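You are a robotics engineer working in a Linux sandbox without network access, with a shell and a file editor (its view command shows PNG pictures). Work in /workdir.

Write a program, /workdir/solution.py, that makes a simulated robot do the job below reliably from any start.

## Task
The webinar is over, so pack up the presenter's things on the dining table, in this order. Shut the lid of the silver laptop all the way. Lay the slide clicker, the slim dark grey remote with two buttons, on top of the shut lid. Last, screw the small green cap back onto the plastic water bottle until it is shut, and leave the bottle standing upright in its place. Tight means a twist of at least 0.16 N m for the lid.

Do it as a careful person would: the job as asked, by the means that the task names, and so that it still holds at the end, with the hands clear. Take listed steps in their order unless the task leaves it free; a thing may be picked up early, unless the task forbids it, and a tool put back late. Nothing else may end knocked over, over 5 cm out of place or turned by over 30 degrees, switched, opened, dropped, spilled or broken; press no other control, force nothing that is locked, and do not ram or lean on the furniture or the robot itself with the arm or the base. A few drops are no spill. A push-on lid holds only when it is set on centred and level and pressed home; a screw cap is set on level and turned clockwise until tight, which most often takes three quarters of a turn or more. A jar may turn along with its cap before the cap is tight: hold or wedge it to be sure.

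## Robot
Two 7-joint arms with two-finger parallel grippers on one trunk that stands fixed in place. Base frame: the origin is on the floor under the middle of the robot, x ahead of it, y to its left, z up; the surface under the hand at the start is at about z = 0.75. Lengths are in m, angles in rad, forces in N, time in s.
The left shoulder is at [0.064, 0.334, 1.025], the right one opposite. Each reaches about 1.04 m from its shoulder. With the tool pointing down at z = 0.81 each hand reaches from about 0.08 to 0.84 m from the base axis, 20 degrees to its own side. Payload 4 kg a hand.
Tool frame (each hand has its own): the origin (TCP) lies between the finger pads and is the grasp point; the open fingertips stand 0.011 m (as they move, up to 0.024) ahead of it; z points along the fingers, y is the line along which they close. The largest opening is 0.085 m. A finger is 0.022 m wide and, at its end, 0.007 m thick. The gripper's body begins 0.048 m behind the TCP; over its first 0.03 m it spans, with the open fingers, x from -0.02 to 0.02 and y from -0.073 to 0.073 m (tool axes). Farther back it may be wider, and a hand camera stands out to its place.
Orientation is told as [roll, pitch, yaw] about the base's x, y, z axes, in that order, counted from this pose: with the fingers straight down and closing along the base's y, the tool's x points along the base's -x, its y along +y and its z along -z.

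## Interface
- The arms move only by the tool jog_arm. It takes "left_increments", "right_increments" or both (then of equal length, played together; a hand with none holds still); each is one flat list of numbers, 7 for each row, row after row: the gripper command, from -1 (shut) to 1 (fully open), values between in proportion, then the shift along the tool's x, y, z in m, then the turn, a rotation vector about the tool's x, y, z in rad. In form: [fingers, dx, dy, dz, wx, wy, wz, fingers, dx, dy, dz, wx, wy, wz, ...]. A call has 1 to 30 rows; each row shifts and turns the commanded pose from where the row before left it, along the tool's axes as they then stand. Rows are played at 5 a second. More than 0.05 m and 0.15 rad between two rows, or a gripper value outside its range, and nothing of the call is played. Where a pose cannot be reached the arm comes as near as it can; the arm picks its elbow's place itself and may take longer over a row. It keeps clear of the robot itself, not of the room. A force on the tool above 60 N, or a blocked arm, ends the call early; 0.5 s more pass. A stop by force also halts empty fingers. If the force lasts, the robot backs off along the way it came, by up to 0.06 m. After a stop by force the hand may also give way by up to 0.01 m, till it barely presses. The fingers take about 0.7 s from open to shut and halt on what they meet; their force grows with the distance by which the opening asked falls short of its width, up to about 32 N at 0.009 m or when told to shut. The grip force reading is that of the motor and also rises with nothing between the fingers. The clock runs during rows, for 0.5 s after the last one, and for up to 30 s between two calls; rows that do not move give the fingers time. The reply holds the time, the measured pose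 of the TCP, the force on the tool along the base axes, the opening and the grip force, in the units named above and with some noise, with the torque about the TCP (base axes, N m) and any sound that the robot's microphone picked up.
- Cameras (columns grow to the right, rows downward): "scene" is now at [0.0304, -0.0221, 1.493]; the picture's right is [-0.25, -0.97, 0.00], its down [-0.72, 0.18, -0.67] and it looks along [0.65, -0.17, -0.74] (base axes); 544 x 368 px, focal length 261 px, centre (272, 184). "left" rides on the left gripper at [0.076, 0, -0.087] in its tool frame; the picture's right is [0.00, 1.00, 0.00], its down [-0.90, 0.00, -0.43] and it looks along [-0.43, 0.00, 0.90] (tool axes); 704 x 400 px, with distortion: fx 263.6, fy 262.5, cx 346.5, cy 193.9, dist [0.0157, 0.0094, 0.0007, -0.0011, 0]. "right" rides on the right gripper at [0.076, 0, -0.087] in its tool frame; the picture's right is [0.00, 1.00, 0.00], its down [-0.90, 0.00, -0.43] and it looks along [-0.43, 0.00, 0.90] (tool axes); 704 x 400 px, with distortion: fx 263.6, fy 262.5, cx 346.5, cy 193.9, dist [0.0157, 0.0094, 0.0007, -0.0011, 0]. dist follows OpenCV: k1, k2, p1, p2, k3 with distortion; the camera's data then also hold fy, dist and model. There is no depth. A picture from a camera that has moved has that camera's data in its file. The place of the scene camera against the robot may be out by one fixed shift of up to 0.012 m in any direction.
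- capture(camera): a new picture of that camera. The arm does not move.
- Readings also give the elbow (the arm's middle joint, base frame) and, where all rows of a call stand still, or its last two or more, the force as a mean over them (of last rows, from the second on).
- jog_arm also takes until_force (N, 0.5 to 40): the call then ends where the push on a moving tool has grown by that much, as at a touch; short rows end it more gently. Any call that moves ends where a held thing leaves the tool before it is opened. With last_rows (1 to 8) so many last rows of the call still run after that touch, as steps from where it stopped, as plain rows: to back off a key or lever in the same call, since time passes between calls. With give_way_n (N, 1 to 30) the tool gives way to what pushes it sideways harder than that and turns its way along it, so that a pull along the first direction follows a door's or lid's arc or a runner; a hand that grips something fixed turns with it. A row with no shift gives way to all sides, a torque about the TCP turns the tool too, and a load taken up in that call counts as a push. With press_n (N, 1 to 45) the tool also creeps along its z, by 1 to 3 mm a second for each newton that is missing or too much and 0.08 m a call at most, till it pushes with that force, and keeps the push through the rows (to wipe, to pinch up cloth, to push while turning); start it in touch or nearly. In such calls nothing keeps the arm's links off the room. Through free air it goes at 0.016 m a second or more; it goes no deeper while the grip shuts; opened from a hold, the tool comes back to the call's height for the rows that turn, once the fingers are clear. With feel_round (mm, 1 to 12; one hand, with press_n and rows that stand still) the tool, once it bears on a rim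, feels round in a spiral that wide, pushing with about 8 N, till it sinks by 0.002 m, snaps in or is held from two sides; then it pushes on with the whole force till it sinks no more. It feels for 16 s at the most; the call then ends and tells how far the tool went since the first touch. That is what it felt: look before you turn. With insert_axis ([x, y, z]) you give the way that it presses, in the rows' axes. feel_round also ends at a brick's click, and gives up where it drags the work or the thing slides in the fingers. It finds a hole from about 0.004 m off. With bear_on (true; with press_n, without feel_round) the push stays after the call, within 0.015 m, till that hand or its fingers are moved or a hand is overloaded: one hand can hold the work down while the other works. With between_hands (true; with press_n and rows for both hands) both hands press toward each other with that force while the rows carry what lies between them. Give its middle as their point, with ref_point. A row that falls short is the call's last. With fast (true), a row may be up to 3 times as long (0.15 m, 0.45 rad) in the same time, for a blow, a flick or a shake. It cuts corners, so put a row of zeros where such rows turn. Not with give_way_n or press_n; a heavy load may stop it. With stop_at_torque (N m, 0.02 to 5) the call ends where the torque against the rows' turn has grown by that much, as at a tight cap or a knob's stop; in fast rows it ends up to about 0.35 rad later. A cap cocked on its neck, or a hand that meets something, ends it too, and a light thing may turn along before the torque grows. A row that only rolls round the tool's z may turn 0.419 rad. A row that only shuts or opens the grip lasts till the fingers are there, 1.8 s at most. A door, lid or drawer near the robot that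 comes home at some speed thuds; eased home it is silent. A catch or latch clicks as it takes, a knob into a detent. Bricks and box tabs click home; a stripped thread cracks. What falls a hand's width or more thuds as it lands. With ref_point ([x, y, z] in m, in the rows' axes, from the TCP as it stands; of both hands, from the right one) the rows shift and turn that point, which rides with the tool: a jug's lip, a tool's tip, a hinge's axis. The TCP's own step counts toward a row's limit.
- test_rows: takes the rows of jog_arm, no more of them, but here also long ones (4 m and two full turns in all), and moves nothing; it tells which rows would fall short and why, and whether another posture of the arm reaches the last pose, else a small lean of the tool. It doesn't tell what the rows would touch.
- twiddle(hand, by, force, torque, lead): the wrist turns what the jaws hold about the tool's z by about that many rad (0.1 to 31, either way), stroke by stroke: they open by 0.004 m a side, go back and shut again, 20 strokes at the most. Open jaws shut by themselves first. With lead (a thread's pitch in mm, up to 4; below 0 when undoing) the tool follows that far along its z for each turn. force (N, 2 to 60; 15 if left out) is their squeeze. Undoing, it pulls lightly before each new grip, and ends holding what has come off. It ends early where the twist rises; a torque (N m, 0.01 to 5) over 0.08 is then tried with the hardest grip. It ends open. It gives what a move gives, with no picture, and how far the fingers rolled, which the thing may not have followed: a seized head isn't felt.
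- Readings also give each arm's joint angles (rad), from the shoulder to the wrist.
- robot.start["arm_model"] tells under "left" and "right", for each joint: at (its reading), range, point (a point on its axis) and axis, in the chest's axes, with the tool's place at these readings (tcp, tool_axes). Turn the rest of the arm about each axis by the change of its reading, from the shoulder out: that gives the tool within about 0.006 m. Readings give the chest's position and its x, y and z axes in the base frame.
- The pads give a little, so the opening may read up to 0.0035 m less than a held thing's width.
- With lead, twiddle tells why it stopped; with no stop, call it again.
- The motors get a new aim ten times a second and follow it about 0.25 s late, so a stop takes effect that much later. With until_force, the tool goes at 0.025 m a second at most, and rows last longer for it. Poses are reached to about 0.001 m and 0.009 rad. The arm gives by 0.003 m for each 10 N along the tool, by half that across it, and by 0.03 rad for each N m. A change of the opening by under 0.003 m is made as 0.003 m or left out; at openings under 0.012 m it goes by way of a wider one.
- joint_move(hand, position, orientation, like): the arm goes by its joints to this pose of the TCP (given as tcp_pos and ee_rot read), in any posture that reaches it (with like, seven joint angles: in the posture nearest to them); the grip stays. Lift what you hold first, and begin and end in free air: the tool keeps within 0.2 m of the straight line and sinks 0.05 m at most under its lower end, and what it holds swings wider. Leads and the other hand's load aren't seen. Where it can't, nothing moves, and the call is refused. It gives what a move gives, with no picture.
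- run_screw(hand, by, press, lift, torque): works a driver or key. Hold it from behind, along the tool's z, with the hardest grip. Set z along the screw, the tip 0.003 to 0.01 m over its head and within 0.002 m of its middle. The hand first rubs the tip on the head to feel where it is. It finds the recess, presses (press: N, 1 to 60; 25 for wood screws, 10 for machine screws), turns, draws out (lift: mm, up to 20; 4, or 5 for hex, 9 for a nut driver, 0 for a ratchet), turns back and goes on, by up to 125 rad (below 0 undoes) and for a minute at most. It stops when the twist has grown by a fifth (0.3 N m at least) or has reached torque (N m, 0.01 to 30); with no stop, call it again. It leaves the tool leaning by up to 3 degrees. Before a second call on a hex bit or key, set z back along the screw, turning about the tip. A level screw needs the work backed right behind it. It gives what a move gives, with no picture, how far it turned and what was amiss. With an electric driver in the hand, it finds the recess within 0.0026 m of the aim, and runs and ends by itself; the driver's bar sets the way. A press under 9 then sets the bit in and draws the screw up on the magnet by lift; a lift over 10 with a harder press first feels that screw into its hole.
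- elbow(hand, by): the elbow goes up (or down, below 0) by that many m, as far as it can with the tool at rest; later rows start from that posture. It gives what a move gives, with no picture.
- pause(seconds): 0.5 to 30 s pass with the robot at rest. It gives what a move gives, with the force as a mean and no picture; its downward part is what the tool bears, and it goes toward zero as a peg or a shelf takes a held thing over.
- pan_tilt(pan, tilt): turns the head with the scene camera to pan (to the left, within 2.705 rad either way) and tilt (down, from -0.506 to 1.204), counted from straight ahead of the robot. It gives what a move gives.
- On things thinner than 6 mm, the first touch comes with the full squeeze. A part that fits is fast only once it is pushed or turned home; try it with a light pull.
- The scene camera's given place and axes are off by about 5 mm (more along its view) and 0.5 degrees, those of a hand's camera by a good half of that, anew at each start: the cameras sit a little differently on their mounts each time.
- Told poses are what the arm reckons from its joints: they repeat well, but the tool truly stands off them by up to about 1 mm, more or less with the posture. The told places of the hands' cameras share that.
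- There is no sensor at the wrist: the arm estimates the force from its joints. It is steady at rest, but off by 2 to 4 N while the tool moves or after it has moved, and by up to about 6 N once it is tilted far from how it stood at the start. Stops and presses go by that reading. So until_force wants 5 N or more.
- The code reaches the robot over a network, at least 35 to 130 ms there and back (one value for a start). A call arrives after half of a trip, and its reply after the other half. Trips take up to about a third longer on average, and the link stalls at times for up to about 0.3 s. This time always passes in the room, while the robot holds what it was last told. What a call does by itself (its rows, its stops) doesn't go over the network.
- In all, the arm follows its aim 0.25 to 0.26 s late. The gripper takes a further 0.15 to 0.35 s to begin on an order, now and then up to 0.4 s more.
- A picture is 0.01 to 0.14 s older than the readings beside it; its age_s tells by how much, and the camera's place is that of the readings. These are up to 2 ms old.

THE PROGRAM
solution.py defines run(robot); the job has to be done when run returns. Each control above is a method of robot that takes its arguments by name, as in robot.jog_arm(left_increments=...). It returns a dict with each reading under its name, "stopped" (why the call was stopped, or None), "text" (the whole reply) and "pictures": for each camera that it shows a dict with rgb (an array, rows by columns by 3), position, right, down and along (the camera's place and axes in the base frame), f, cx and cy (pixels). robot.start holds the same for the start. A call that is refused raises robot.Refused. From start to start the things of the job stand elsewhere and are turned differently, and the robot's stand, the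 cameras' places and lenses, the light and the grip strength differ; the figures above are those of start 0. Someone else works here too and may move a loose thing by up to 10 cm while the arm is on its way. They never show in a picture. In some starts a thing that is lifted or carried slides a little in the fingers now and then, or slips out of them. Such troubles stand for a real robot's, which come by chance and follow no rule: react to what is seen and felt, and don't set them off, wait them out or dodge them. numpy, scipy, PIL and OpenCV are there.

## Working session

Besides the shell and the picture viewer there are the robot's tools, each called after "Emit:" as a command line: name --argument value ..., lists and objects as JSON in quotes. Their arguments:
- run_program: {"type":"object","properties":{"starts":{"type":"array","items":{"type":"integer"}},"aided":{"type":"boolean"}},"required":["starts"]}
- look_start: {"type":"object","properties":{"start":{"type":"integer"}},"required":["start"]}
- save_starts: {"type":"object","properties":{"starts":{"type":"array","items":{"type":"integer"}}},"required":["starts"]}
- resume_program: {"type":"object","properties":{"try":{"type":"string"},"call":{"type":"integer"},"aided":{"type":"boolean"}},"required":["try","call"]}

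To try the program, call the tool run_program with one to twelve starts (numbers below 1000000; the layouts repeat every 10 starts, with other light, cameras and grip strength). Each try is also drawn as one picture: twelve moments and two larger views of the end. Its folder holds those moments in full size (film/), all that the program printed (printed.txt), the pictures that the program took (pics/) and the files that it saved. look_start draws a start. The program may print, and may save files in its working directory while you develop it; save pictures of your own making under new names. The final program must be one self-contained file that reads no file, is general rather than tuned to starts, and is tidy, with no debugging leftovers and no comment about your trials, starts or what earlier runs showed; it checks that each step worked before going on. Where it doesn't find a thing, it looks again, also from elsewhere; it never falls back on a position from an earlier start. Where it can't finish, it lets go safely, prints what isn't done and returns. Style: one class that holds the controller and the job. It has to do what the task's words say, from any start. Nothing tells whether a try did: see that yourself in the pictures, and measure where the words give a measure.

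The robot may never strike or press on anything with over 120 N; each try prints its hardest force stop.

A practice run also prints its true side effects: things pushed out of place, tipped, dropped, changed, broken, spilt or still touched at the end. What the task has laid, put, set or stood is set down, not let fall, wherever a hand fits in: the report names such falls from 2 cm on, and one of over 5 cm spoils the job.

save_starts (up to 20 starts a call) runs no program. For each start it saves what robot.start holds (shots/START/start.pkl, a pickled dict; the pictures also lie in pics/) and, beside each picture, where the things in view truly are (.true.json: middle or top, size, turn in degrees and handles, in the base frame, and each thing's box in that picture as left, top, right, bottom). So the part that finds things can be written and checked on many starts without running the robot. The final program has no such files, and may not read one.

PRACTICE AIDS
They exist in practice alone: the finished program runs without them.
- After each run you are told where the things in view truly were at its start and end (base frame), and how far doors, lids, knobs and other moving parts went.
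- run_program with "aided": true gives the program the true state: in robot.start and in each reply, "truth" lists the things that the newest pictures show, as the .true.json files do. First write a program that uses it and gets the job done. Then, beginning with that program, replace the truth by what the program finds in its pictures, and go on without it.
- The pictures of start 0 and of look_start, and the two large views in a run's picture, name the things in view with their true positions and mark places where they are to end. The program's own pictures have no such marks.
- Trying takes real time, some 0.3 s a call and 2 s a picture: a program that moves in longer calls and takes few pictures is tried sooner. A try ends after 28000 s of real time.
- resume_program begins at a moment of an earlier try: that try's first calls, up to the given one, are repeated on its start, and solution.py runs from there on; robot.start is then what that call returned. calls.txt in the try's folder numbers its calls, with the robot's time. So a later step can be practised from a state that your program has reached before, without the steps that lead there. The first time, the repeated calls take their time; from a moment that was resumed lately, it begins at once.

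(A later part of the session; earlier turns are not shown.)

```bash
cd /workdir && cat src/a_head.py src/b_see.py
```

```text
"""Shut the laptop, lay the slide clicker on it, and screw the cap onto the water bottle."""

from itertools import product

import cv2
import numpy as np
from scipy.ndimage import map_coordinates
from scipy.optimize import minimize
from scipy.spatial.transform import Rotation

# The robot. A tool pose is a position, a yaw and a lean (horizontal direction times angle).
SHOULDER = {"left": np.array([0.06, 0.33, 1.025]), "right": np.array([0.06, -0.33, 1.025])}
OTHER = {"left": "right", "right": "left"}
WRIST_TO_TCP = 0.3095
WRIST_REACH = (0.26, 0.725)
MAX_GAP, FINGER_WIDTH, FINGER_PLAY = 0.085, 0.022, 0.02
UP = np.array([0.0, 0.0, 1.0])
POINTING_DOWN = np.diag([-1.0, 1.0, -1.0])

# The things. Heights count from the table top. A thing's place is x, y and, unless it is round from above, a yaw.
TABLE = 0.75
WORK_AREA = (0.25, 0.86, -0.62, 0.40)
LAPTOP_HALF = (0.176, 0.1215)
DECK_HEIGHT, SHUT_HEIGHT = 0.015, 0.023
HINGE_BACK, HINGE_HEIGHT = 0.118, 0.014
LID_LENGTH, LID_THICKNESS, LID_WIDEST = 0.24, 0.010, np.radians(105)
CLICKER_HALF, CLICKER_HEIGHT = (0.0525, 0.017), 0.018
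CAP_RADIUS, CAP_HEIGHT = 0.016, 0.013
BOTTLE_RADIUS, BOTTLE_HEIGHT = 0.032, 0.213
RING_RADIUS, RING_HEIGHT = 0.0157, 0.202
BAND_HEIGHT, LABEL_HEIGHT = 0.070, 0.097
WIDTH = {"clicker": 2 * CLICKER_HALF[1], "cap": 2 * CAP_RADIUS, "bottle": 2 * BOTTLE_RADIUS}
LEAST_LIKENESS = {"open laptop": 0.72, "shut laptop": 0.72, "clicker": 0.8, "cap": 0.8, "bottle": 0.12, "neck": 0.17}
TIGHT_TWIST = 0.35

# Tilts of the hand about the fingers' closing line; above 0 the camera is on the low side.
GRASP_TILTS = (0.0, 0.25, -0.25, 0.5, -0.5, -0.75)
QUARTER_TURN = (0.68, 0.68 - np.pi / 2)

# Places to look from with a hand's camera: x, y, z and the wrist's swivel.
LOOKOUTS = {"left": [(0.47, 0.25, 1.20, 0.55), (0.45, 0.05, 1.15, 0.8), (0.55, 0.20, 1.14, 1.6), (0.34, 0.20, 1.15, 0.55)],
            "right": [(0.42, -0.30, 1.20, 5.75), (0.52, -0.20, 1.14, 5.5), (0.32, -0.25, 1.15, 5.75), (0.47, -0.48, 1.15, 5.75)]}
ASIDE = {"left": (0.42, 0.36, 1.15, 0.8), "right": (0.30, -0.56, 1.18, 5.6)}


def flat(angle):
    """The horizontal unit vector at this angle."""
    return np.array([np.cos(angle), np.sin(angle), 0.0])


def at_height(xy, z):
    return np.array([xy[0], xy[1], z])


def apart(a, b):
    """Horizontal distance."""
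    return float(np.hypot(a[0] - b[0], a[1] - b[1]))


def wrap(angle, period=2 * np.pi):
    return (angle + period / 2) % period - period / 2


def around(place, reach):
    return (place[0] - reach, place[0] + reach, place[1] - reach, place[1] + reach)


def tips_ahead(gap):
    """How far the fingertips stand ahead of the TCP at this opening."""
    return np.sqrt(0.057 ** 2 - (gap / 2 - 0.006) ** 2) - 0.033


def tip_depth(gap, tilt):
    """How far the fingertips' lowest corner is below the TCP."""
    return tips_ahead(gap) * np.cos(tilt) + FINGER_WIDTH / 2 * abs(np.sin(tilt))


def hand_balls(gap):
    """Balls (x, y, z in the tool's axes and radius) that cover the fingers, the wrist and its cameras."""
    half, tip = gap / 2, tips_ahead(gap)
    balls = [(x, half + 0.003, tip - z, 0.006) for x in (-0.006, 0.006) for z in (0.004, 0.02)]
    balls += [(0, half + 0.006, tip - 0.04, 0.015), (0, half + 0.017, tip - 0.06, 0.018), (0, 0.05, -0.072, 0.022),
              (0, 0.015, -0.065, 0.025), (0.082, 0, -0.1, 0.023), (0.055, 0.028, -0.16, 0.029)]
    balls += [(0, 0, -z, 0.049) for z in (0.12, 0.16, 0.2, 0.24, 0.3)]
    return np.vstack([balls, np.multiply(balls, (1, -1, 1, 1))])


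def tool_axes(yaw, lean=(0.0, 0.0)):
    return (Rotation.from_rotvec([lean[1], -lean[0], 0]) * Rotation.from_rotvec(yaw * UP)).as_matrix() @ POINTING_DOWN


def heading(hand, place):
    """The direction from the shoulder to a place. The wrist can swivel from just past it to nearly a full turn on."""
    return np.arctan2(place[1] - SHOULDER[hand][1], place[0] - SHOULDER[hand][0])


def make_pose(place, yaw, lean=(0.0, 0.0)):
    return np.array([*place, yaw, *lean], float)


def swivelled(hand, place, swivel):
    """The pose that points straight down at a place, with the wrist swivelled this far."""
    return make_pose(place, heading(hand, place) + swivel)


def raised(pose, by):
    return pose + make_pose(by * UP, 0.0)


def tilt_of(pose):
    return float(pose[4:] @ flat(pose[3])[:2])


def grip_pose(spot, yaw, tilt, gap):
    """The tilted pose in which the fingertips just touch the surface, astride a low thing that lies at spot."""
    depth = tip_depth(gap, tilt)
    return make_pose(spot + depth * UP - (depth - 0.012) * np.tan(tilt) * flat(yaw), yaw, tilt * flat(yaw)[:2])


def between(poses, step, turn):
    """Poses along the straight lines through these, in steps of at most this shift and turn."""
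    path = [poses[0]]
    for a, b in zip(poses, poses[1:]):
        count = max(1, int(np.ceil(max(np.linalg.norm((b - a)[:3]) / step, np.linalg.norm((b - a)[3:]) / turn))))
        path.extend(np.linspace(a, b, count + 1)[1:])
    return path


def in_reach(hand, pose):
    wrist = pose[:3] - WRIST_TO_TCP * tool_axes(pose[3], pose[4:])[:, 2]
    return WRIST_REACH[0] < np.linalg.norm(wrist - SHOULDER[hand]) < WRIST_REACH[1]


# ---------------------------------------------------------------- pictures

def project(view, points):
    """Pixel places of base-frame points; points outside the lens's field fall off the picture."""
    offset = np.asarray(points, float) - view["position"]
    depth = np.maximum(offset @ view["along"], 1e-3)
    x = np.clip(offset @ view["right"] / depth, -3, 3)
    y = np.clip(offset @ view["down"] / depth, -3, 3)
    k1, k2, p1, p2, k3 = view.get("dist", np.zeros(5))
    r2 = x * x + y * y
    gain = 1 + r2 * (k1 + r2 * (k2 + r2 * k3))
    u = x * gain + 2 * p1 * x * y + p2 * (r2 + 2 * x * x)
    v = y * gain + 2 * p2 * x * y + p1 * (r2 + 2 * y * y)
    return np.stack([view["cx"] + view["f"] * u, view["cy"] + view.get("fy", view["f"]) * v], -1) - 0.5


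def on_plane(view, pixel, z):
    """The point at height z that a pixel shows."""
    lens = np.array([[view["f"], 0, view["cx"]], [0, view.get("fy", view["f"]), view["cy"]], [0, 0, 1]])
    x, y = cv2.undistortPoints(np.array([[pixel]], float) + 0.5, lens, view.get("dist", np.zeros(5)))[0, 0]
    ray = view["along"] + x * view["right"] + y * view["down"]
    return view["position"] + ray * (z - view["position"][2]) / min(ray[2], -1e-3)


def prepare(picture, tool=None, holding_cap=False):
    """Add layers of brightness and colour and a mask of what the hand leaves in sight; tool is (place, axes, gap)."""
    view = dict(picture)
    rgb = view["rgb"].astype(np.float32)
    smooth = cv2.GaussianBlur(rgb, (0, 0), 0.6)
    balance = np.minimum(np.median((smooth[..., 1:2] + 2) / (smooth + 2), (0, 1)), 1)
    red, green, blue = np.log(smooth * balance + 12).transpose(2, 0, 1)
    view["light"] = np.log(rgb.mean(2) + 25)
    view["dark"] = -view["light"]
    view["green"] = np.clip(green - np.maximum(red, blue), 0, 0.3)
    view["blue"] = 6 * cv2.GaussianBlur(np.log((smooth[..., 2] + 25) / (smooth[..., 0] + 25)), (0, 0), 0.8)
    clear = np.ones(rgb.shape[:2], np.uint8)
    if tool is not None:
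        place, axes, gap = tool
        half, tip = gap / 2, tips_ahead(gap)
        finger = [(x, half + y, tip + z) for x in (-0.012, 0.012) for y, z in ((0, 0), (0.009, 0), (0, -0.075), (0.02, -0.04))]
        links = [(x, half + y, tip + z) for x in (-0.018, 0.018) for y, z in ((0, -0.055), (0.026, -0.048), (0.045, -0.08), (0, -0.1))]
        cap = [(x, y, z) for x, y in ((-0.02, 0), (-0.02, 0.016), (0.012, 0.016), (0.018, 0)) for z in (0.008, 0.028)]
        for part in [finger, links] + [cap] * holding_cap:
            for side in (-1, 1):
                corners = project(view, place + (np.array(part) * (1, side, 1)) @ axes.T)
                cv2.fillConvexPoly(clear, cv2.convexHull(np.rint(corners).astype(np.int32)), 0)
    view["clear"] = cv2.erode(clear, np.ones((7, 7), np.uint8)).astype(np.float32)
    return view


def read(view, layer, points):
    """A layer's values at base-frame points (a grid of them), and where they are in sight."""
    pixels = project(view, points).astype(np.float32)
    values = cv2.remap(view[layer], pixels, None, cv2.INTER_LINEAR, borderMode=cv2.BORDER_REPLICATE)
    return values, cv2.remap(view["clear"], pixels, None, cv2.INTER_LINEAR)


def grid(x0, x1, y0, y1, step):
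    return np.meshgrid(np.arange(x0, x1, step), np.arange(y0, y1, step))


def laid_out(u, v, pose, z):
    """Base-frame points for the coordinates u, v of a thing lying at pose (x, y, yaw)."""
    return at_height(pose, z) + u[..., None] * flat(pose[2]) + v[..., None] * flat(pose[2] + np.pi / 2)


def box(u, v, half_u, half_v, soft):
    return np.clip(0.5 - np.maximum(abs(u) - half_u, abs(v) - half_v) / soft, 0, 1)


def likeness(view, layer, shape, pose, z):
    """Correlation of a shape (u, v and the shade there) with a layer at this pose, less for what is out of sight."""
    u, v, shade = shape
    values, weight = read(view, layer, laid_out(u, v, pose, z))
    seen = weight.mean()
    if seen < 0.3:
        return 0.0
    values = values - np.average(values, weights=weight)
    shade = shade - np.average(shade, weights=weight)
    spread = (np.mean(weight * values ** 2) + 0.002) * np.mean(weight * shade ** 2)
    return float(np.mean(weight * values * shade) / np.sqrt(spread + 1e-9) * min(1.0, 0.25 + seen))


def contrast(view, layer, edge, pose, z, widths):
    """The share of an edge (rows of u, v and the way out) that has higher values inside it than outside."""
    u, v, out_u, out_v = edge.T
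    offsets = np.r_[widths, np.negative(widths)][:, None]
    values, seen = read(view, layer, laid_out(u - offsets * out_u, v - offsets * out_v, pose, z))
    (inside, outside), seen = np.split(values, 2), seen.min(0)
    return float(np.sum(seen * np.tanh((inside - outside) / 0.15).mean(0)) / max(seen.sum(), 0.75 * len(seen)))


def best_fit(score, starts):
    """The highest peak of score near the best of these places or poses, and its height."""
    peaks = []
    for start in sorted(starts, key=score, reverse=True)[:5]:
        simplex = np.vstack([start, start + np.diag((0.003, 0.003, 0.05)[:len(start)])])
        peak = minimize(lambda p: -score(p), start, method="Nelder-Mead",
                        options={"initial_simplex": simplex, "xatol": 1e-4, "fatol": 1e-3})
        peaks.append((peak.x, -peak.fun))
    return max(peaks, key=lambda peak: peak[1], default=(None, 0.0))


def candidates(view, layer, shape, z, area):
    """Poses (x, y, yaw) in area at which a shape correlates well with a layer, seen from above at height z."""
    u, v, shade = shape
    step, margin = u[0, 1] - u[0, 0], np.hypot(u, v).max()
    middle = ((area[0] + area[1]) / 2, (area[2] + area[3]) / 2)
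    half = np.hypot(area[1] - area[0], area[3] - area[2]) / 2 + margin
    xs, ys = grid(-half, half, -half, half, step)
    values, weight = read(view, layer, laid_out(xs, ys, (*middle, 0.0), z))
    if weight.sum() < shade.size / 3:
        return []
    nearby = cv2.blur(values * weight, shade.shape) + 1e-3 * np.average(values, weights=weight)
    values = weight * values + (1 - weight) * nearby / (cv2.blur(weight, shade.shape) + 1e-3)
    values = (values - values.mean()).astype(np.float32)
    shade = (shade - shade.mean()).astype(np.float32)
    poses = []
    for yaw in np.arange(0, 2 * np.pi, np.radians(7.5)):
        turn = cv2.getRotationMatrix2D((half / step, half / step), np.degrees(yaw), 1)
        turned = cv2.warpAffine(values, turn, values.shape)
        fit = cv2.matchTemplate(turned, shade, cv2.TM_CCORR)
        rows, columns = fit.shape
        mean, square = (cv2.blur(a, shade.shape[::-1], anchor=(0, 0))[:rows, :columns] for a in (turned, turned ** 2))
        fit /= np.sqrt(np.maximum(square - mean ** 2, 0) + 0.002)
        a, b = xs[:rows, :columns] - u[0, 0], ys[:rows, :columns] - v[0, 0]
        x = middle[0] + a * np.cos(yaw) - b * np.sin(yaw)
        y = middle[1] + a * np.sin(yaw) + b * np.cos(yaw)
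        fit[(x < area[0]) | (x > area[1]) | (y < area[2]) | (y > area[3])] = -np.inf
        for _ in range(3):
            k = np.unravel_index(np.argmax(fit), fit.shape)
            if fit[k] > 0:
                poses.append((x[k], y[k], yaw))
                fit[np.hypot(x - x[k], y - y[k]) < margin] = -np.inf
    return poses


def match_laptop(view, z, area, shut):
    """The pose in area at which the bright lid, or the deck with its dark keys, fits best, and how well."""
    u, v = grid(-0.2, 0.201, -0.145, 0.146 if shut else 0.111, 0.005)
    shape = u, v, box(u, v, *LAPTOP_HALF, 0.008) - (0.0 if shut else 0.8) * box(u, v - 0.042, 0.141, 0.056, 0.008)
    return best_fit(lambda pose: likeness(view, "light", shape, pose, z), candidates(view, "light", shape, z, area))


def match_clicker(view, z, area, layer):
    """The pose in area at which the clicker's body stands out best in a layer and shows its buttons, and how well."""
    length, width = CLICKER_HALF
    u, v = grid(-0.066, 0.067, -0.03, 0.031, 0.003)
    shape = u, v, box(u, v, length, width, 0.004)
    sides = np.array([(u, side * width, 0, side) for u in np.linspace(-0.045, 0.045, 12) for side in (-1, 1)])
    ends = np.array([(side * length, v, side, 0) for v in np.linspace(-0.01, 0.01, 5) for side in (-1, 1)])
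    buttons = np.array([(u + 0.008 * np.cos(a), 0.008 * np.sin(a), np.cos(a), np.sin(a))
                        for u in (0.005, 0.0295) for a in np.arange(12) * np.pi / 6])

    def score(pose):
        body = [contrast(view, layer, edge, pose, z - 0.005, (0.002, 0.004, 0.006)) for edge in (sides, ends)]
        return 0.4 * body[0] + 0.25 * body[1] + 0.35 * contrast(view, "light", buttons, pose, z + 0.001, (0.002, 0.003))

    return best_fit(score, candidates(view, layer, shape, z - 0.005, area))


def cap_score(view, place, z):
    """How much of a cap's outline is a green edge. It lies flat on a surface at z or, given a yaw, stands on its side."""
    axis, across, rise = (UP, flat(0.0), CAP_HEIGHT / 2) if len(place) == 2 else (flat(place[2]), UP, CAP_RADIUS)
    angles = np.linspace(0, 2 * np.pi, 48, endpoint=False)[:, None]
    rim = at_height(place, z + rise) + CAP_RADIUS * (np.cos(angles) * across + np.sin(angles) * np.cross(axis, across))
    rims = project(view, np.vstack([rim + CAP_HEIGHT / 2 * axis, rim - CAP_HEIGHT / 2 * axis]))
    hull = rims[cv2.convexHull(rims.astype(np.float32), returnPoints=False).ravel()] @ (1, 1j)
    run = np.cumsum(abs(hull - np.roll(hull, 1))) + 1e-9
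    outline = np.interp(angles.ravel() / (2 * np.pi) * run[-1], run, hull, period=run[-1])
    ways = np.exp(1j * np.angle(np.roll(outline, -1) - np.roll(outline, 1))) * -1j
    inside, outside = (map_coordinates(view["green"], [edge.imag, edge.real], order=1)
                       for edge in (outline - 1.5 * ways, outline + 2.5 * ways))
    return float(np.mean(np.tanh((inside - outside) / 0.12)))


def match_cap(view, z, area):
    """The place in area, on a surface at z, of the green patch that is most like a cap, and how like."""
    _, labels, stats, _ = cv2.connectedComponentsWithStats((view["green"] > 0.1).astype(np.uint8))
    lying, standing = [np.array([area[0] + area[1], area[2] + area[3]]) / 2], []
    for label in np.flatnonzero(stats[1:, cv2.CC_STAT_AREA] >= 20) + 1:
        pixel = cv2.convexHull(cv2.findNonZero((labels == label).astype(np.uint8)))[:, 0].mean(0)
        low, high = (on_plane(view, pixel, z + rise)[:2] for rise in (CAP_HEIGHT / 2, CAP_RADIUS))
        if area[0] < low[0] < area[1] and area[2] < low[1] < area[3]:
            lying += [low + (a, b) for a in (-0.004, 0, 0.004) for b in (-0.004, 0, 0.004)]
            standing += [np.array([*high, yaw]) for yaw in np.arange(0, np.pi, 0.2)]
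    lying, standing = (best_fit(lambda place: cap_score(view, place, z), places) for places in (lying, standing))
    return max(lying, (standing[0], standing[1] - 0.05), key=lambda fit: fit[1])


def cap_edges(view, centre):
    """The picture's rows of the upper and the lower edge of a cap that is held in the fingers."""
    column, row = np.rint(project(view, centre)).astype(int)
    red, green, blue = view["rgb"][:, column - 8:column + 9].mean(1).T
    slope = np.gradient(cv2.GaussianBlur(green - (red + blue) / 2, (0, 0), 1.0).ravel())
    return row + np.array([np.argmax(slope[row - 45:row - 20]) - 45, np.argmin(slope[row + 20:row + 45]) + 20])


def cap_is_hollow(view, top):
    """Whether the middle of the cap's upper face shows the edges and shadows of its inside."""
    u, v = grid(-0.011, 0.0111, -0.011, 0.0111, 0.0005)
    light, _ = read(view, "light", laid_out(u, v, (*top[:2], 0.0), top[2]))
    detail = cv2.GaussianBlur(light, (0, 0), 1.2) - cv2.GaussianBlur(light, (0, 0), 3.5)
    return detail[np.hypot(u, v) < 0.01].std() > 0.035


def ring_score(view, x, y, table):
    """How plainly the near arc of the neck's green ring shows round each place of a grid."""
    facing = np.arctan2(view["position"][1] - y, view["position"][0] - x)
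    centre = np.stack([x, y, np.full_like(x, table + RING_HEIGHT)], -1)
    thirds = np.zeros((3,) + x.shape)
    for k, turn in enumerate(np.linspace(-1.75, 1.75, 18)):
        way = np.stack([np.cos(facing + turn), np.sin(facing + turn), 0 * x], -1)
        on, seen = read(view, "green", centre + RING_RADIUS * way)
        inside, outside = (read(view, "green", centre + (RING_RADIUS + r) * way)[0] for r in (-0.007, 0.007))
        thirds[k // 6] += seen * (np.sqrt(on) - np.sqrt((inside + outside) / 2)) / 6
    return (thirds.mean(0) + thirds.min(0)) / 2


def label_score(view, x, y, table):
    """How plainly the label, white over a green band, shows on a bottle at each place of a grid."""
    facing = np.arctan2(view["position"][1] - y, view["position"][0] - x)
    band, white = np.zeros(x.shape), np.zeros(x.shape)
    for turn in np.linspace(-1.0, 1.0, 7):
        wall = np.stack([x + BOTTLE_RADIUS * np.cos(facing + turn), y + BOTTLE_RADIUS * np.sin(facing + turn), 0 * x + table], -1)
        on, seen = read(view, "green", wall + BAND_HEIGHT * UP)
        above, below = (read(view, "green", wall + h * UP)[0] for h in (LABEL_HEIGHT, BAND_HEIGHT - 0.025))
        band += seen * (np.sqrt(on) - np.sqrt((above + below) / 2)) / 7
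        white += seen * (read(view, "light", wall + LABEL_HEIGHT * UP)[0] - read(view, "light", wall + BAND_HEIGHT * UP)[0]) / 7
    return np.minimum(band, white + 0.1)


def match_bottle(views, table, area):
    """The place in area where ring and label agree best over the views, and how well."""
    x, y = grid(*area, 0.003)
    ring = sum(np.maximum(ring_score(view, x, y, table), 0) for view in views)
    label = sum(np.maximum(label_score(view, x, y, table), 0) for view in views)
    score = np.sqrt(ring * cv2.dilate(label, np.ones((3, 3), np.uint8)))
    k = np.unravel_index(np.argmax(score), score.shape)
    return np.array([x[k], y[k]]), float(score[k])


def match_ring(view, table, area):
    """The neck's place in area, finely, from a close view of its ring, and how plainly that shows."""
    x, y = grid(*area, 0.00025)
    plainly_green = {**view, "green": np.maximum(view["green"] - 0.06, 0)}
    score = cv2.GaussianBlur(ring_score(plainly_green, x, y, table), (0, 0), 3)
    k = np.unravel_index(np.argmax(score), score.shape)
    return np.array([x[k], y[k]]), float(score[k])
```

```bash
cd /workdir && sed -n 1,420p src/c_job.py
```

```text
# ---------------------------------------------------------------- the controller and the job

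class Packer:
    """Drives the two arms through the job. A step that goes wrong raises RuntimeError and is tried again."""

    def __init__(self, robot):
        self.robot = robot
        self.now = robot.start
        self.asked_gap = {"left": MAX_GAP, "right": MAX_GAP}
        self.held = {"left": None, "right": None}
        self.table = TABLE
        self.near_side = WORK_AREA[0]
        self.where = {}
        self.lid_shut = False
        self.cap_tight = False
        self.grip_height = 0.0
        self.load = np.zeros((1, 4))
        self.cap_in_grip = None

    # ------------------------------------------------------------ moving

    def tool(self, hand):
        """The tool's place, its axes and the opening."""
        axes = Rotation.from_euler("xyz", self.now[f"{hand}_ee_rot"]).as_matrix() @ POINTING_DOWN
        return np.array(self.now[f"{hand}_tcp_pos"]), axes, self.now[f"{hand}_finger_gap"]

    def pose(self, hand):
        """The tool's pose, with the yaw counted the way the wrist is wound."""
        place, axes, _ = self.tool(hand)
        aside = np.hypot(*axes[:2, 2])
        lean = axes[:2, 2] / max(aside, 1e-9) * np.arctan2(aside, -axes[2, 2])
        rolled = tool_axes(0.0, lean).T @ axes
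        wrist = self.now[f"{hand}_joint angles"][6] * (1 if hand == "right" else -1)
        wound = heading(hand, place) + np.pi + wrist
        return make_pose(place, wound + wrap(-np.arctan2(rolled[1, 0], rolled[0, 0]) - wound), lean)

    def play(self, hand, steps, **options):
        """Play steps (shift and turn in the tool's axes); tell whether they were stopped."""
        command = 2 * self.asked_gap[hand] / MAX_GAP - 1
        for first in range(0, len(steps), 30):
            rows = [float(value) for step in steps[first:first + 30] for value in (command, *step)]
            self.now = self.robot.jog_arm(**{f"{hand}_increments": rows}, **options)
            self.check_grips()
            if self.now["stopped"] or "out of reach" in self.now["text"]:
                return bool(self.now["stopped"])
        return False

    def check_grips(self):
        for hand, name in self.held.items():
            if name and self.tool(hand)[2] < WIDTH[name] - 0.008:
                self.held[hand] = None
                if name != "bottle":
                    del self.where[name]
                raise RuntimeError(f"the {name} slipped out of the fingers")

    def follow(self, hand, poses, step=0.04, turn=0.12, **options):
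        """Go through the poses in straight lines. With a stop among the options, tell whether it came."""
        path = between([self.pose(hand), *poses], step, turn)
        axes = [tool_axes(pose[3], pose[4:]) for pose in path]
        steps = [(*(axes[k].T @ (path[k + 1] - path[k])[:3]), *Rotation.from_matrix(axes[k].T @ axes[k + 1]).as_rotvec())
                 for k in range(len(path) - 1)]
        stopped = self.play(hand, steps, **options)
        if stopped and options:
            return True
        miss = self.pose(hand) - path[-1]
        if np.linalg.norm(miss[:3]) > 0.012 or np.linalg.norm(miss[3:]) > 0.1:
            raise RuntimeError(f"the {hand} hand did not get there ({self.now['stopped'] or 'out of reach'})")
        return False

    def to_height(self, hand, z, step=0.02):
        """Go straight up or down, but no higher than the arm reaches."""
        pose = self.pose(hand)
        start, pose[2] = pose[2], z
        while pose[2] > start and not in_reach(hand, pose):
            pose[2] -= 0.005
        self.follow(hand, [pose], step)

    def touch_down(self, hand, lowest, force=6.0, step=0.0025):
        """Go straight down till something is felt; give the TCP's height there, or None."""
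        count = max(1, int(np.ceil((self.tool(hand)[0][2] - lowest) / step)))
        down = (*(self.tool(hand)[1].T @ (-step * UP)), 0, 0, 0)
        return self.tool(hand)[0][2] if self.play(hand, [down] * count, until_force=force) else None

    def fingers(self, hand, gap):
        self.asked_gap[hand] = gap
        self.play(hand, [np.zeros(6)])

    def grasp(self, hand, name, gap=0.0):
        self.fingers(hand, gap)
        if abs(self.tool(hand)[2] - WIDTH[name] + 0.001) > 0.0035 or self.now[f"{hand}_gripper_force"] < 5:
            self.release(hand, name)
            raise RuntimeError(f"the fingers did not close squarely on the {name}")
        self.held[hand] = name

    def release(self, hand, name):
        self.held[hand] = None
        self.fingers(hand, min(WIDTH[name] + FINGER_PLAY, MAX_GAP))

    def height(self, name):
        if name == "cap":
            return 2 * CAP_RADIUS if len(self.where[name]) == 3 else CAP_HEIGHT
        return CLICKER_HEIGHT

    def clearance(self, poses, balls, names):
        """For each pose, the least distance from balls that ride with the tool to the named things."""
        centres = np.array([pose[:3] + balls[:, :3] @ tool_axes(pose[3], pose[4:]).T for pose in poses])
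        least = np.ones(len(poses))
        for name in set(names) & set(self.where):
            place = (*self.where[name], 0.0)
            if name == "bottle":
                blocks = [((0, 0), BOTTLE_RADIUS, 0.17), ((0, 0), 0.018, BOTTLE_HEIGHT + 0.005)]
            elif name == "laptop":
                blocks = [(LAPTOP_HALF, 0.0, SHUT_HEIGHT)]
            else:
                top = self.surface(place) - self.table + self.height(name)
                blocks = [(CLICKER_HALF, 0.0, top) if name == "clicker" else ((0, 0), CAP_RADIUS, top)]
            offset = centres - at_height(place, self.table)
            for half, rounding, top in blocks:
                u, v = (np.maximum(abs(offset @ flat(place[2] + k * np.pi / 2)) - half[k], 0) for k in (0, 1))
                distance = np.hypot(np.maximum(np.hypot(u, v) - rounding, 0), np.maximum(offset[..., 2] - top, 0))
                least = np.minimum(least, (distance - balls[:, 3]).min(1))
        return least

    def travel(self, hand, goal):
        """Go to a pose by the shortest way that is in reach and gives the bottle a wide berth."""
        start = self.pose(hand)
        routes = [[goal]]
        for share in (0.0, 0.25, 0.5, 0.75, 1.0):
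            for shift in ((-0.07, 0, 0), (-0.14, 0, 0), (0, 0.1, 0), (0, -0.1, 0), (-0.07, 0.07, 0), (0, 0, 0.08), (0, 0, 0.16)):
                routes.append([start + share * (goal - start) + make_pose(shift, 0.0), goal])
        top = max(start[2], goal[2], self.table + BOTTLE_HEIGHT + 0.06)
        routes.append([raised(start, top - start[2]), raised(goal, top - goal[2]), goal])
        balls = hand_balls(max(self.tool(hand)[2], self.asked_gap[hand]))
        if self.held[hand]:
            balls = np.vstack([balls, self.load])

        def room(route):
            return self.clearance(between([start, *route], 0.02, 0.2), balls, ["bottle"])

        def cost(route):
            path = between([start, *route], 0.02, 0.2)
            length = sum(np.linalg.norm((b - a)[:3]) for a, b in zip(path, path[1:]))
            crowding = np.maximum(0.04 - room(route), 0)
            return length + 50 * crowding.max() + crowding.sum() + sum(not in_reach(hand, pose) for pose in path[1:])

        route = min(routes, key=cost) if np.linalg.norm(goal - start) > 0.02 else [goal]
        if room(route).min() < min(room(route)[0], 0.0) - 0.002:
            raise RuntimeError(f"the {hand} hand has no way round the bottle")
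        self.follow(hand, route, step=0.025 if self.held[hand] else 0.04)

    def go_to(self, hand, post):
        self.travel(hand, swivelled(hand, post[:3], post[3]))

    def stand_aside(self, hand):
        if not self.held[hand]:
            self.asked_gap[hand] = MAX_GAP
        if np.linalg.norm(self.tool(hand)[0] - ASIDE[hand][:3]) > 0.02:
            self.go_to(hand, ASIDE[hand])

    # ------------------------------------------------------------ looking

    def look(self, camera):
        self.now = self.robot.pause(seconds=0.5)
        self.check_grips()
        return self.prepared(camera, self.robot.capture(camera=camera)["pictures"][camera])

    def prepared(self, camera, picture):
        if camera == "scene":
            return prepare(picture)
        return prepare(picture, self.tool(camera), self.held[camera] == "cap")

    def over_laptop(self, place, margin=0.0):
        laptop = self.where["laptop"]
        offset = at_height(place, 0) - at_height(laptop, 0)
        return all(abs(offset @ flat(laptop[2] + k * np.pi / 2)) < LAPTOP_HALF[k] - margin for k in (0, 1))

    def surface(self, place):
        """The height of what a thing at this place lies on."""
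        return self.table + SHUT_HEIGHT * (self.lid_shut and self.over_laptop(place))

    def spot(self, name, views, area=WORK_AREA):
        """Where the views, newest last, show a thing within area, or None."""
        view = views[-1]
        if name == "bottle":
            found = [match_bottle(views, self.table, area)]
        elif name == "neck":
            found = [match_ring(view, self.table, area)]
        elif name == "open laptop":
            found = [match_laptop(view, self.table + DECK_HEIGHT, area, shut=False)]
        elif name == "shut laptop":
            found = [match_laptop(view, self.table + SHUT_HEIGHT, area, shut=True)]
        else:
            found = []
            for rise, layer in ((0.0, "blue"), (SHUT_HEIGHT, "dark"))[:1 + self.lid_shut]:
                z = self.table + rise
                if name == "cap":
                    place, score = match_cap(view, z, area)
                else:
                    place, score = match_clicker(view, z + CLICKER_HEIGHT, area, layer)
                if place is not None and abs(self.surface(place) - z) < 0.01:
                    found.append((place, score))
        place, score = max(found, key=lambda fit: fit[1], default=(None, 0.0))
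        return place if score > LEAST_LIKENESS[name] else None

    def search(self, name, hands, views=()):
        """Find a thing in the views at hand, or else by looking from one place after another."""
        views = list(views)
        for count in range(len(views), 0, -1):
            place = self.spot(name, views[:count])
            if place is not None:
                return place
        for hand in hands:
            self.stand_aside(OTHER[hand])
            for post in LOOKOUTS[hand]:
                self.go_to(hand, post)
                views.append(self.look(hand))
                place = self.spot(name, views)
                if place is not None:
                    return place
        for hand in SHOULDER:
            self.stand_aside(hand)
        for pan in (0.0, -0.5, 0.5):
            self.now = self.robot.pan_tilt(pan=pan, tilt=0.85)
            views.append(self.look("scene"))
            place = self.spot(name, views)
            if place is not None:
                return place
        raise RuntimeError(f"the {name} is not to be seen")

    def survey(self):
        views = {camera: [self.prepared(camera, picture)] for camera, picture in self.robot.start["pictures"].items()}
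        for hand in ("right", "left"):
            self.to_height(hand, max(self.tool(hand)[0][2], self.table + 0.4))
            self.go_to(hand, LOOKOUTS[hand][0])
            views[hand].append(self.look(hand))
        self.where["bottle"] = self.search("bottle", ("right", "left"), views["scene"] + views["left"] + views["right"])
        self.where["laptop"] = self.search("open laptop", ("left", "right"), views["left"])
        for name in ("clicker", "cap"):
            self.where[name] = self.search(name, ("right", "left"), views["left"] + views["right"])
        self.near_side = min(place[0] for place in self.where.values()) + 0.02

    # ------------------------------------------------------------ the laptop

    def lid_path(self, laptop, along):
        """Poses for the shut fingers from behind the lid, opened its widest, round to nearly shut."""
        front = flat(laptop[2] - np.pi / 2)
        hinge = at_height(laptop, self.table + HINGE_HEIGHT) - HINGE_BACK * front + along * flat(laptop[2])
        finger = tips_ahead(0.0) * UP - FINGER_WIDTH / 2 * front
        arc = [hinge + finger + (LID_LENGTH - 0.035) * (np.cos(a) * front + np.sin(a) * UP)
               + LID_THICKNESS * (np.cos(a) * UP - np.sin(a) * front) for a in np.radians([*range(90, 5, -5), 6, 4])]
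        behind = arc[0] + (LID_LENGTH * np.cos(LID_WIDEST) - 0.02) * front
        swivels = [(laptop[2] + turn - heading("left", arc[8])) % (2 * np.pi) for turn in (-np.pi / 2, np.pi / 2)]
        yaw = heading("left", arc[8]) + next(s for s in swivels if 0.8 < s < 5.5)
        return [make_pose(place, yaw) for place in (behind + 0.08 * UP, behind, *arc)]

    def shut_laptop(self):
        laptop = self.where["laptop"]
        near_end = np.sign((SHOULDER["left"] - at_height(laptop, 0)) @ flat(laptop[2]))
        paths = [self.lid_path(laptop, near_end * along) for along in (0.08, 0.1, 0.12, 0.14, 0.05, 0.0)]
        paths = [path for path in paths if all(in_reach("left", pose) for pose in path)]
        if not paths:
            raise RuntimeError("the laptop's lid is out of reach")
        above, behind, *arc = max(paths, key=lambda path: min(0.04, *self.clearance(path[:6], hand_balls(0.0), ["bottle"])))
        self.asked_gap["left"] = 0.0
        self.follow("left", [raised(above, 0.04 * in_reach("left", raised(above, 0.04))), above])
        if self.follow("left", [behind], step=0.005, until_force=8.0):
            self.to_height("left", above[2])
            self.where["laptop"] = self.search("open laptop", ("left", "right"))
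            raise RuntimeError("the fingers met something behind the lid")
        self.follow("left", arc, step=0.02)
        shut_at = self.table + SHUT_HEIGHT + tips_ahead(0.0)
        touched = self.touch_down("left", shut_at - 0.012, force=8.0, step=0.002)
        if touched is not None and touched > shut_at + 0.0015:
            touched = self.touch_down("left", shut_at - 0.012, force=14.0, step=0.002)
        self.to_height("left", shut_at + 0.06)
        self.asked_gap["left"] = MAX_GAP
        over = at_height(laptop, self.table + 0.33) - 0.17 * flat(heading("left", laptop))
        self.follow("left", [swivelled("left", over, 0.7)])
        seen = self.spot("shut laptop", [self.look("left")], around(laptop, 0.12))
        if touched is None or abs(touched - shut_at) > 0.004 or seen is None:
            self.where["laptop"] = laptop if seen is not None else self.search("open laptop", ("left", "right"))
            raise RuntimeError("the lid is not shut")
        self.where["laptop"] = np.array([*seen[:2], laptop[2] + wrap(seen[2] - laptop[2], np.pi)])
        self.lid_shut = True

    # ------------------------------------------------------------ picking up and setting down

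    def plan_grasp(self, hand, name, upright):
        """The pose on the surface under a thing from which the fingers take it with the most room, or None.

        An upright grasp is one to work on with; it wants more room, and at the cap room to swivel as well.
        """
        place, now = self.where[name], self.pose(hand)
        spot = at_height(place, self.surface(place))
        others = {"bottle", "cap", "clicker"} - {name} | (set() if self.over_laptop(place) else {"laptop"})
        balls = hand_balls(WIDTH[name] + FINGER_PLAY)
        if len(place) == 3:
            swivels, sweep = [(place[2] + turn - heading(hand, place)) % (2 * np.pi) for turn in (0, np.pi)], (0.0,)
        else:
            swivels, sweep = np.arange(2.2 if upright else 0.7, 5.8, 0.25), (0.0, 0.8, 1.6) if upright else (0.0,)
        shifts = (0.0, -0.012, 0.012, -0.024, 0.024, -0.036, 0.036) if name == "clicker" else (0.0,)
        options = []
        for swivel, tilt, shift in product(swivels, GRASP_TILTS[:1] if upright else GRASP_TILTS, shifts):
            yaw = heading(hand, place) + swivel
            pose = grip_pose(spot + shift * flat(yaw), yaw, tilt, WIDTH[name])
            if 0.5 + abs(tilt) / 2 < swivel < 5.8 - abs(tilt) / 2 and in_reach(hand, pose) and in_reach(hand, raised(pose, 0.1)):
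                room = self.clearance([pose - make_pose((0, 0, 0), turn) for turn in sweep], balls, others).min()
                change = np.linalg.norm((pose - now)[3:])
                if room > (0.01 if upright else 0.002):
                    options.append((min(room, 0.02) - 0.1 * abs(shift) - 0.004 * abs(tilt) - 0.001 * change, pose))
        return max(options, key=lambda option: option[0], default=(0.0, None))[1]

    def look_again(self, hand, name):
        """Note where a thing is now and tell how far that is from where it was; None if it is not seen."""
        old = self.where[name]
        new = self.spot(name, [self.look(hand)], around(old, 0.13))
        if new is None:
            return None
        self.where[name] = new
        if len(new) != len(old):
            return max(apart(old, new), 0.01)
        return apart(old, new) + (0.05 * abs(wrap(new[2] - old[2], np.pi)) if len(new) == 3 else 0.0)

    def pick(self, hand, name, upright):
        """Take a thing from above, looking at it anew on the way down. Tell whether there was reach and room for it."""
        steady = 0
        for _ in range(14):
            if name not in self.where:
                self.where[name] = self.search(name, (hand, OTHER[hand]), [self.look(hand)])
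            grasp = self.plan_grasp(hand, name, upright)
            if grasp is None:
                return False
            self.stand_aside(OTHER[hand])
            self.asked_gap[hand] = WIDTH[name] + FINGER_PLAY
            self.travel(hand, raised(grasp, self.height(name) + 0.012 if steady else 0.1))
            if steady == 2 and self.take(hand, name):
                return True
            moved = self.look_again(hand, name) if steady < 2 else None
            if moved is not None and moved < (0.008 if steady else 0.025):
                steady += 1
                continue
            if moved is None and not steady:
                del self.where[name]
            self.to_height(hand, grasp[2] + 0.1)
            steady = 0
        raise RuntimeError(f"the fingers found no way round the {name}")

    def take(self, hand, name):
        """Lower the open fingers astride a thing and close them on it. Tell whether they got down to the surface."""
        place, tilt = self.where[name], tilt_of(self.pose(hand))
        depth = tip_depth(self.asked_gap[hand], tilt)
        touched = self.touch_down(hand, self.surface(place) + depth - 0.008)
        if touched is None or touched - depth > self.surface(place) + 0.006:
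            return False
        surface = touched - depth
        self.to_height(hand, surface + tip_depth(WIDTH[name], tilt) + 0.003)
        self.grasp(hand, name)
        tcp, axes, _ = self.tool(hand)
        self.grip_height = tcp[2] - surface
        centre = at_height(place, surface + self.height(name) / 2) - tcp
        lengthwise = (0.0, -0.037, 0.037) if name == "clicker" else (0.0,)
        self.load = np.array([(*(centre + u * flat(self.pose(hand)[3])) @ axes * (1, 0, 1), 0.018) for u in lengthwise])
        return True

    def put(self, hand, place):
        """Lower what is held till it rests on the surface at a place, and let go of it."""
        name = self.held[hand]
        rest = self.surface(place) + self.grip_height
        touched = self.touch_down(hand, rest - 0.01)
        if touched is not None and touched > rest + 0.004:
            touched = self.touch_down(hand, rest - 0.01, force=12.0)
        if touched is None:
            raise RuntimeError(f"the {name} met nothing to lie on")
        self.release(hand, name)
        tcp, axes, _ = self.tool(hand)
        self.where[name] = np.array([*(tcp + axes @ self.load[0, :3])[:2], self.pose(hand)[3]])[:len(self.where[name])]

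    def set_down(self, hand, place, yaw):
        """Carry what is held low over the table to a place, at the tilt it was taken with, and put it there."""
        low = max(self.table + 0.046, self.surface(place) + 0.023, self.surface(self.pose(hand)) + 0.023) + self.grip_height
        if self.tool(hand)[0][2] < low:
            self.to_height(hand, low, step=0.012)
        self.travel(hand, make_pose(at_height(place, low), yaw, tilt_of(self.pose(hand)) * flat(yaw)[:2]))
        self.put(hand, place)

    def free_place(self, hand, tilts=(), swivels=(1.6, 2.0, 2.4, 3.1, 3.9, 4.3, 4.7)):
        """The nearest place on the bare table with reach and room for both hands, and a yaw that suits these tilts."""
        now = self.pose(hand)
        others = {"bottle", "cap", "clicker", "laptop"} - {self.held[hand]}
        balls = hand_balls(MAX_GAP)
        options = []
        for x, y in product(self.near_side + np.arange(0, 0.16, 0.03), np.arange(-0.34, -0.03, 0.03)):
            spot = np.array([x, y, self.table])
            if self.over_laptop(spot, -0.09) or not all(in_reach(h, make_pose(spot + 0.14 * UP, 0)) for h in SHOULDER):
                continue
            all_round = self.clearance([grip_pose(spot, yaw, 0.0, MAX_GAP) for yaw in np.arange(0, 6.2, 0.8)], balls, others)
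            for yaw in heading(hand, spot) + np.array(swivels):
                poses = [grip_pose(spot, yaw, tilt, MAX_GAP) for tilt in (tilt_of(now), *tilts)]
                if all(in_reach(hand, pose) and in_reach(hand, raised(pose, 0.05)) for pose in poses):
                    room = min(0.04, *all_round, *self.clearance(poses, balls, others))
                    options.append((room - 0.02 * apart(spot, now) - 0.001 * abs(yaw - now[3]), spot, yaw))
        merit, spot, yaw = max(options, key=lambda option: option[0], default=(-1.0, None, None))
        if merit < 0.0:
            raise RuntimeError("there is no free place on the table")
        return spot, yaw

    def rise(self, hand):
        self.to_height(hand, self.tool(hand)[0][2] + 0.1)

    def fetch(self, hand, name):
        """Get a thing into this hand, upright. Where reach or room is short, either hand first moves it to a free place."""
        for _ in range(3):
            if self.pick(hand, name, upright=True):
                return
            mover = next((h for h in (hand, OTHER[hand]) if self.pick(h, name, upright=False)), None)
            if mover is None:
                break
            self.set_down(mover, *self.free_place(mover))
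            self.rise(mover)
        raise RuntimeError(f"neither hand can get at the {name}")
```

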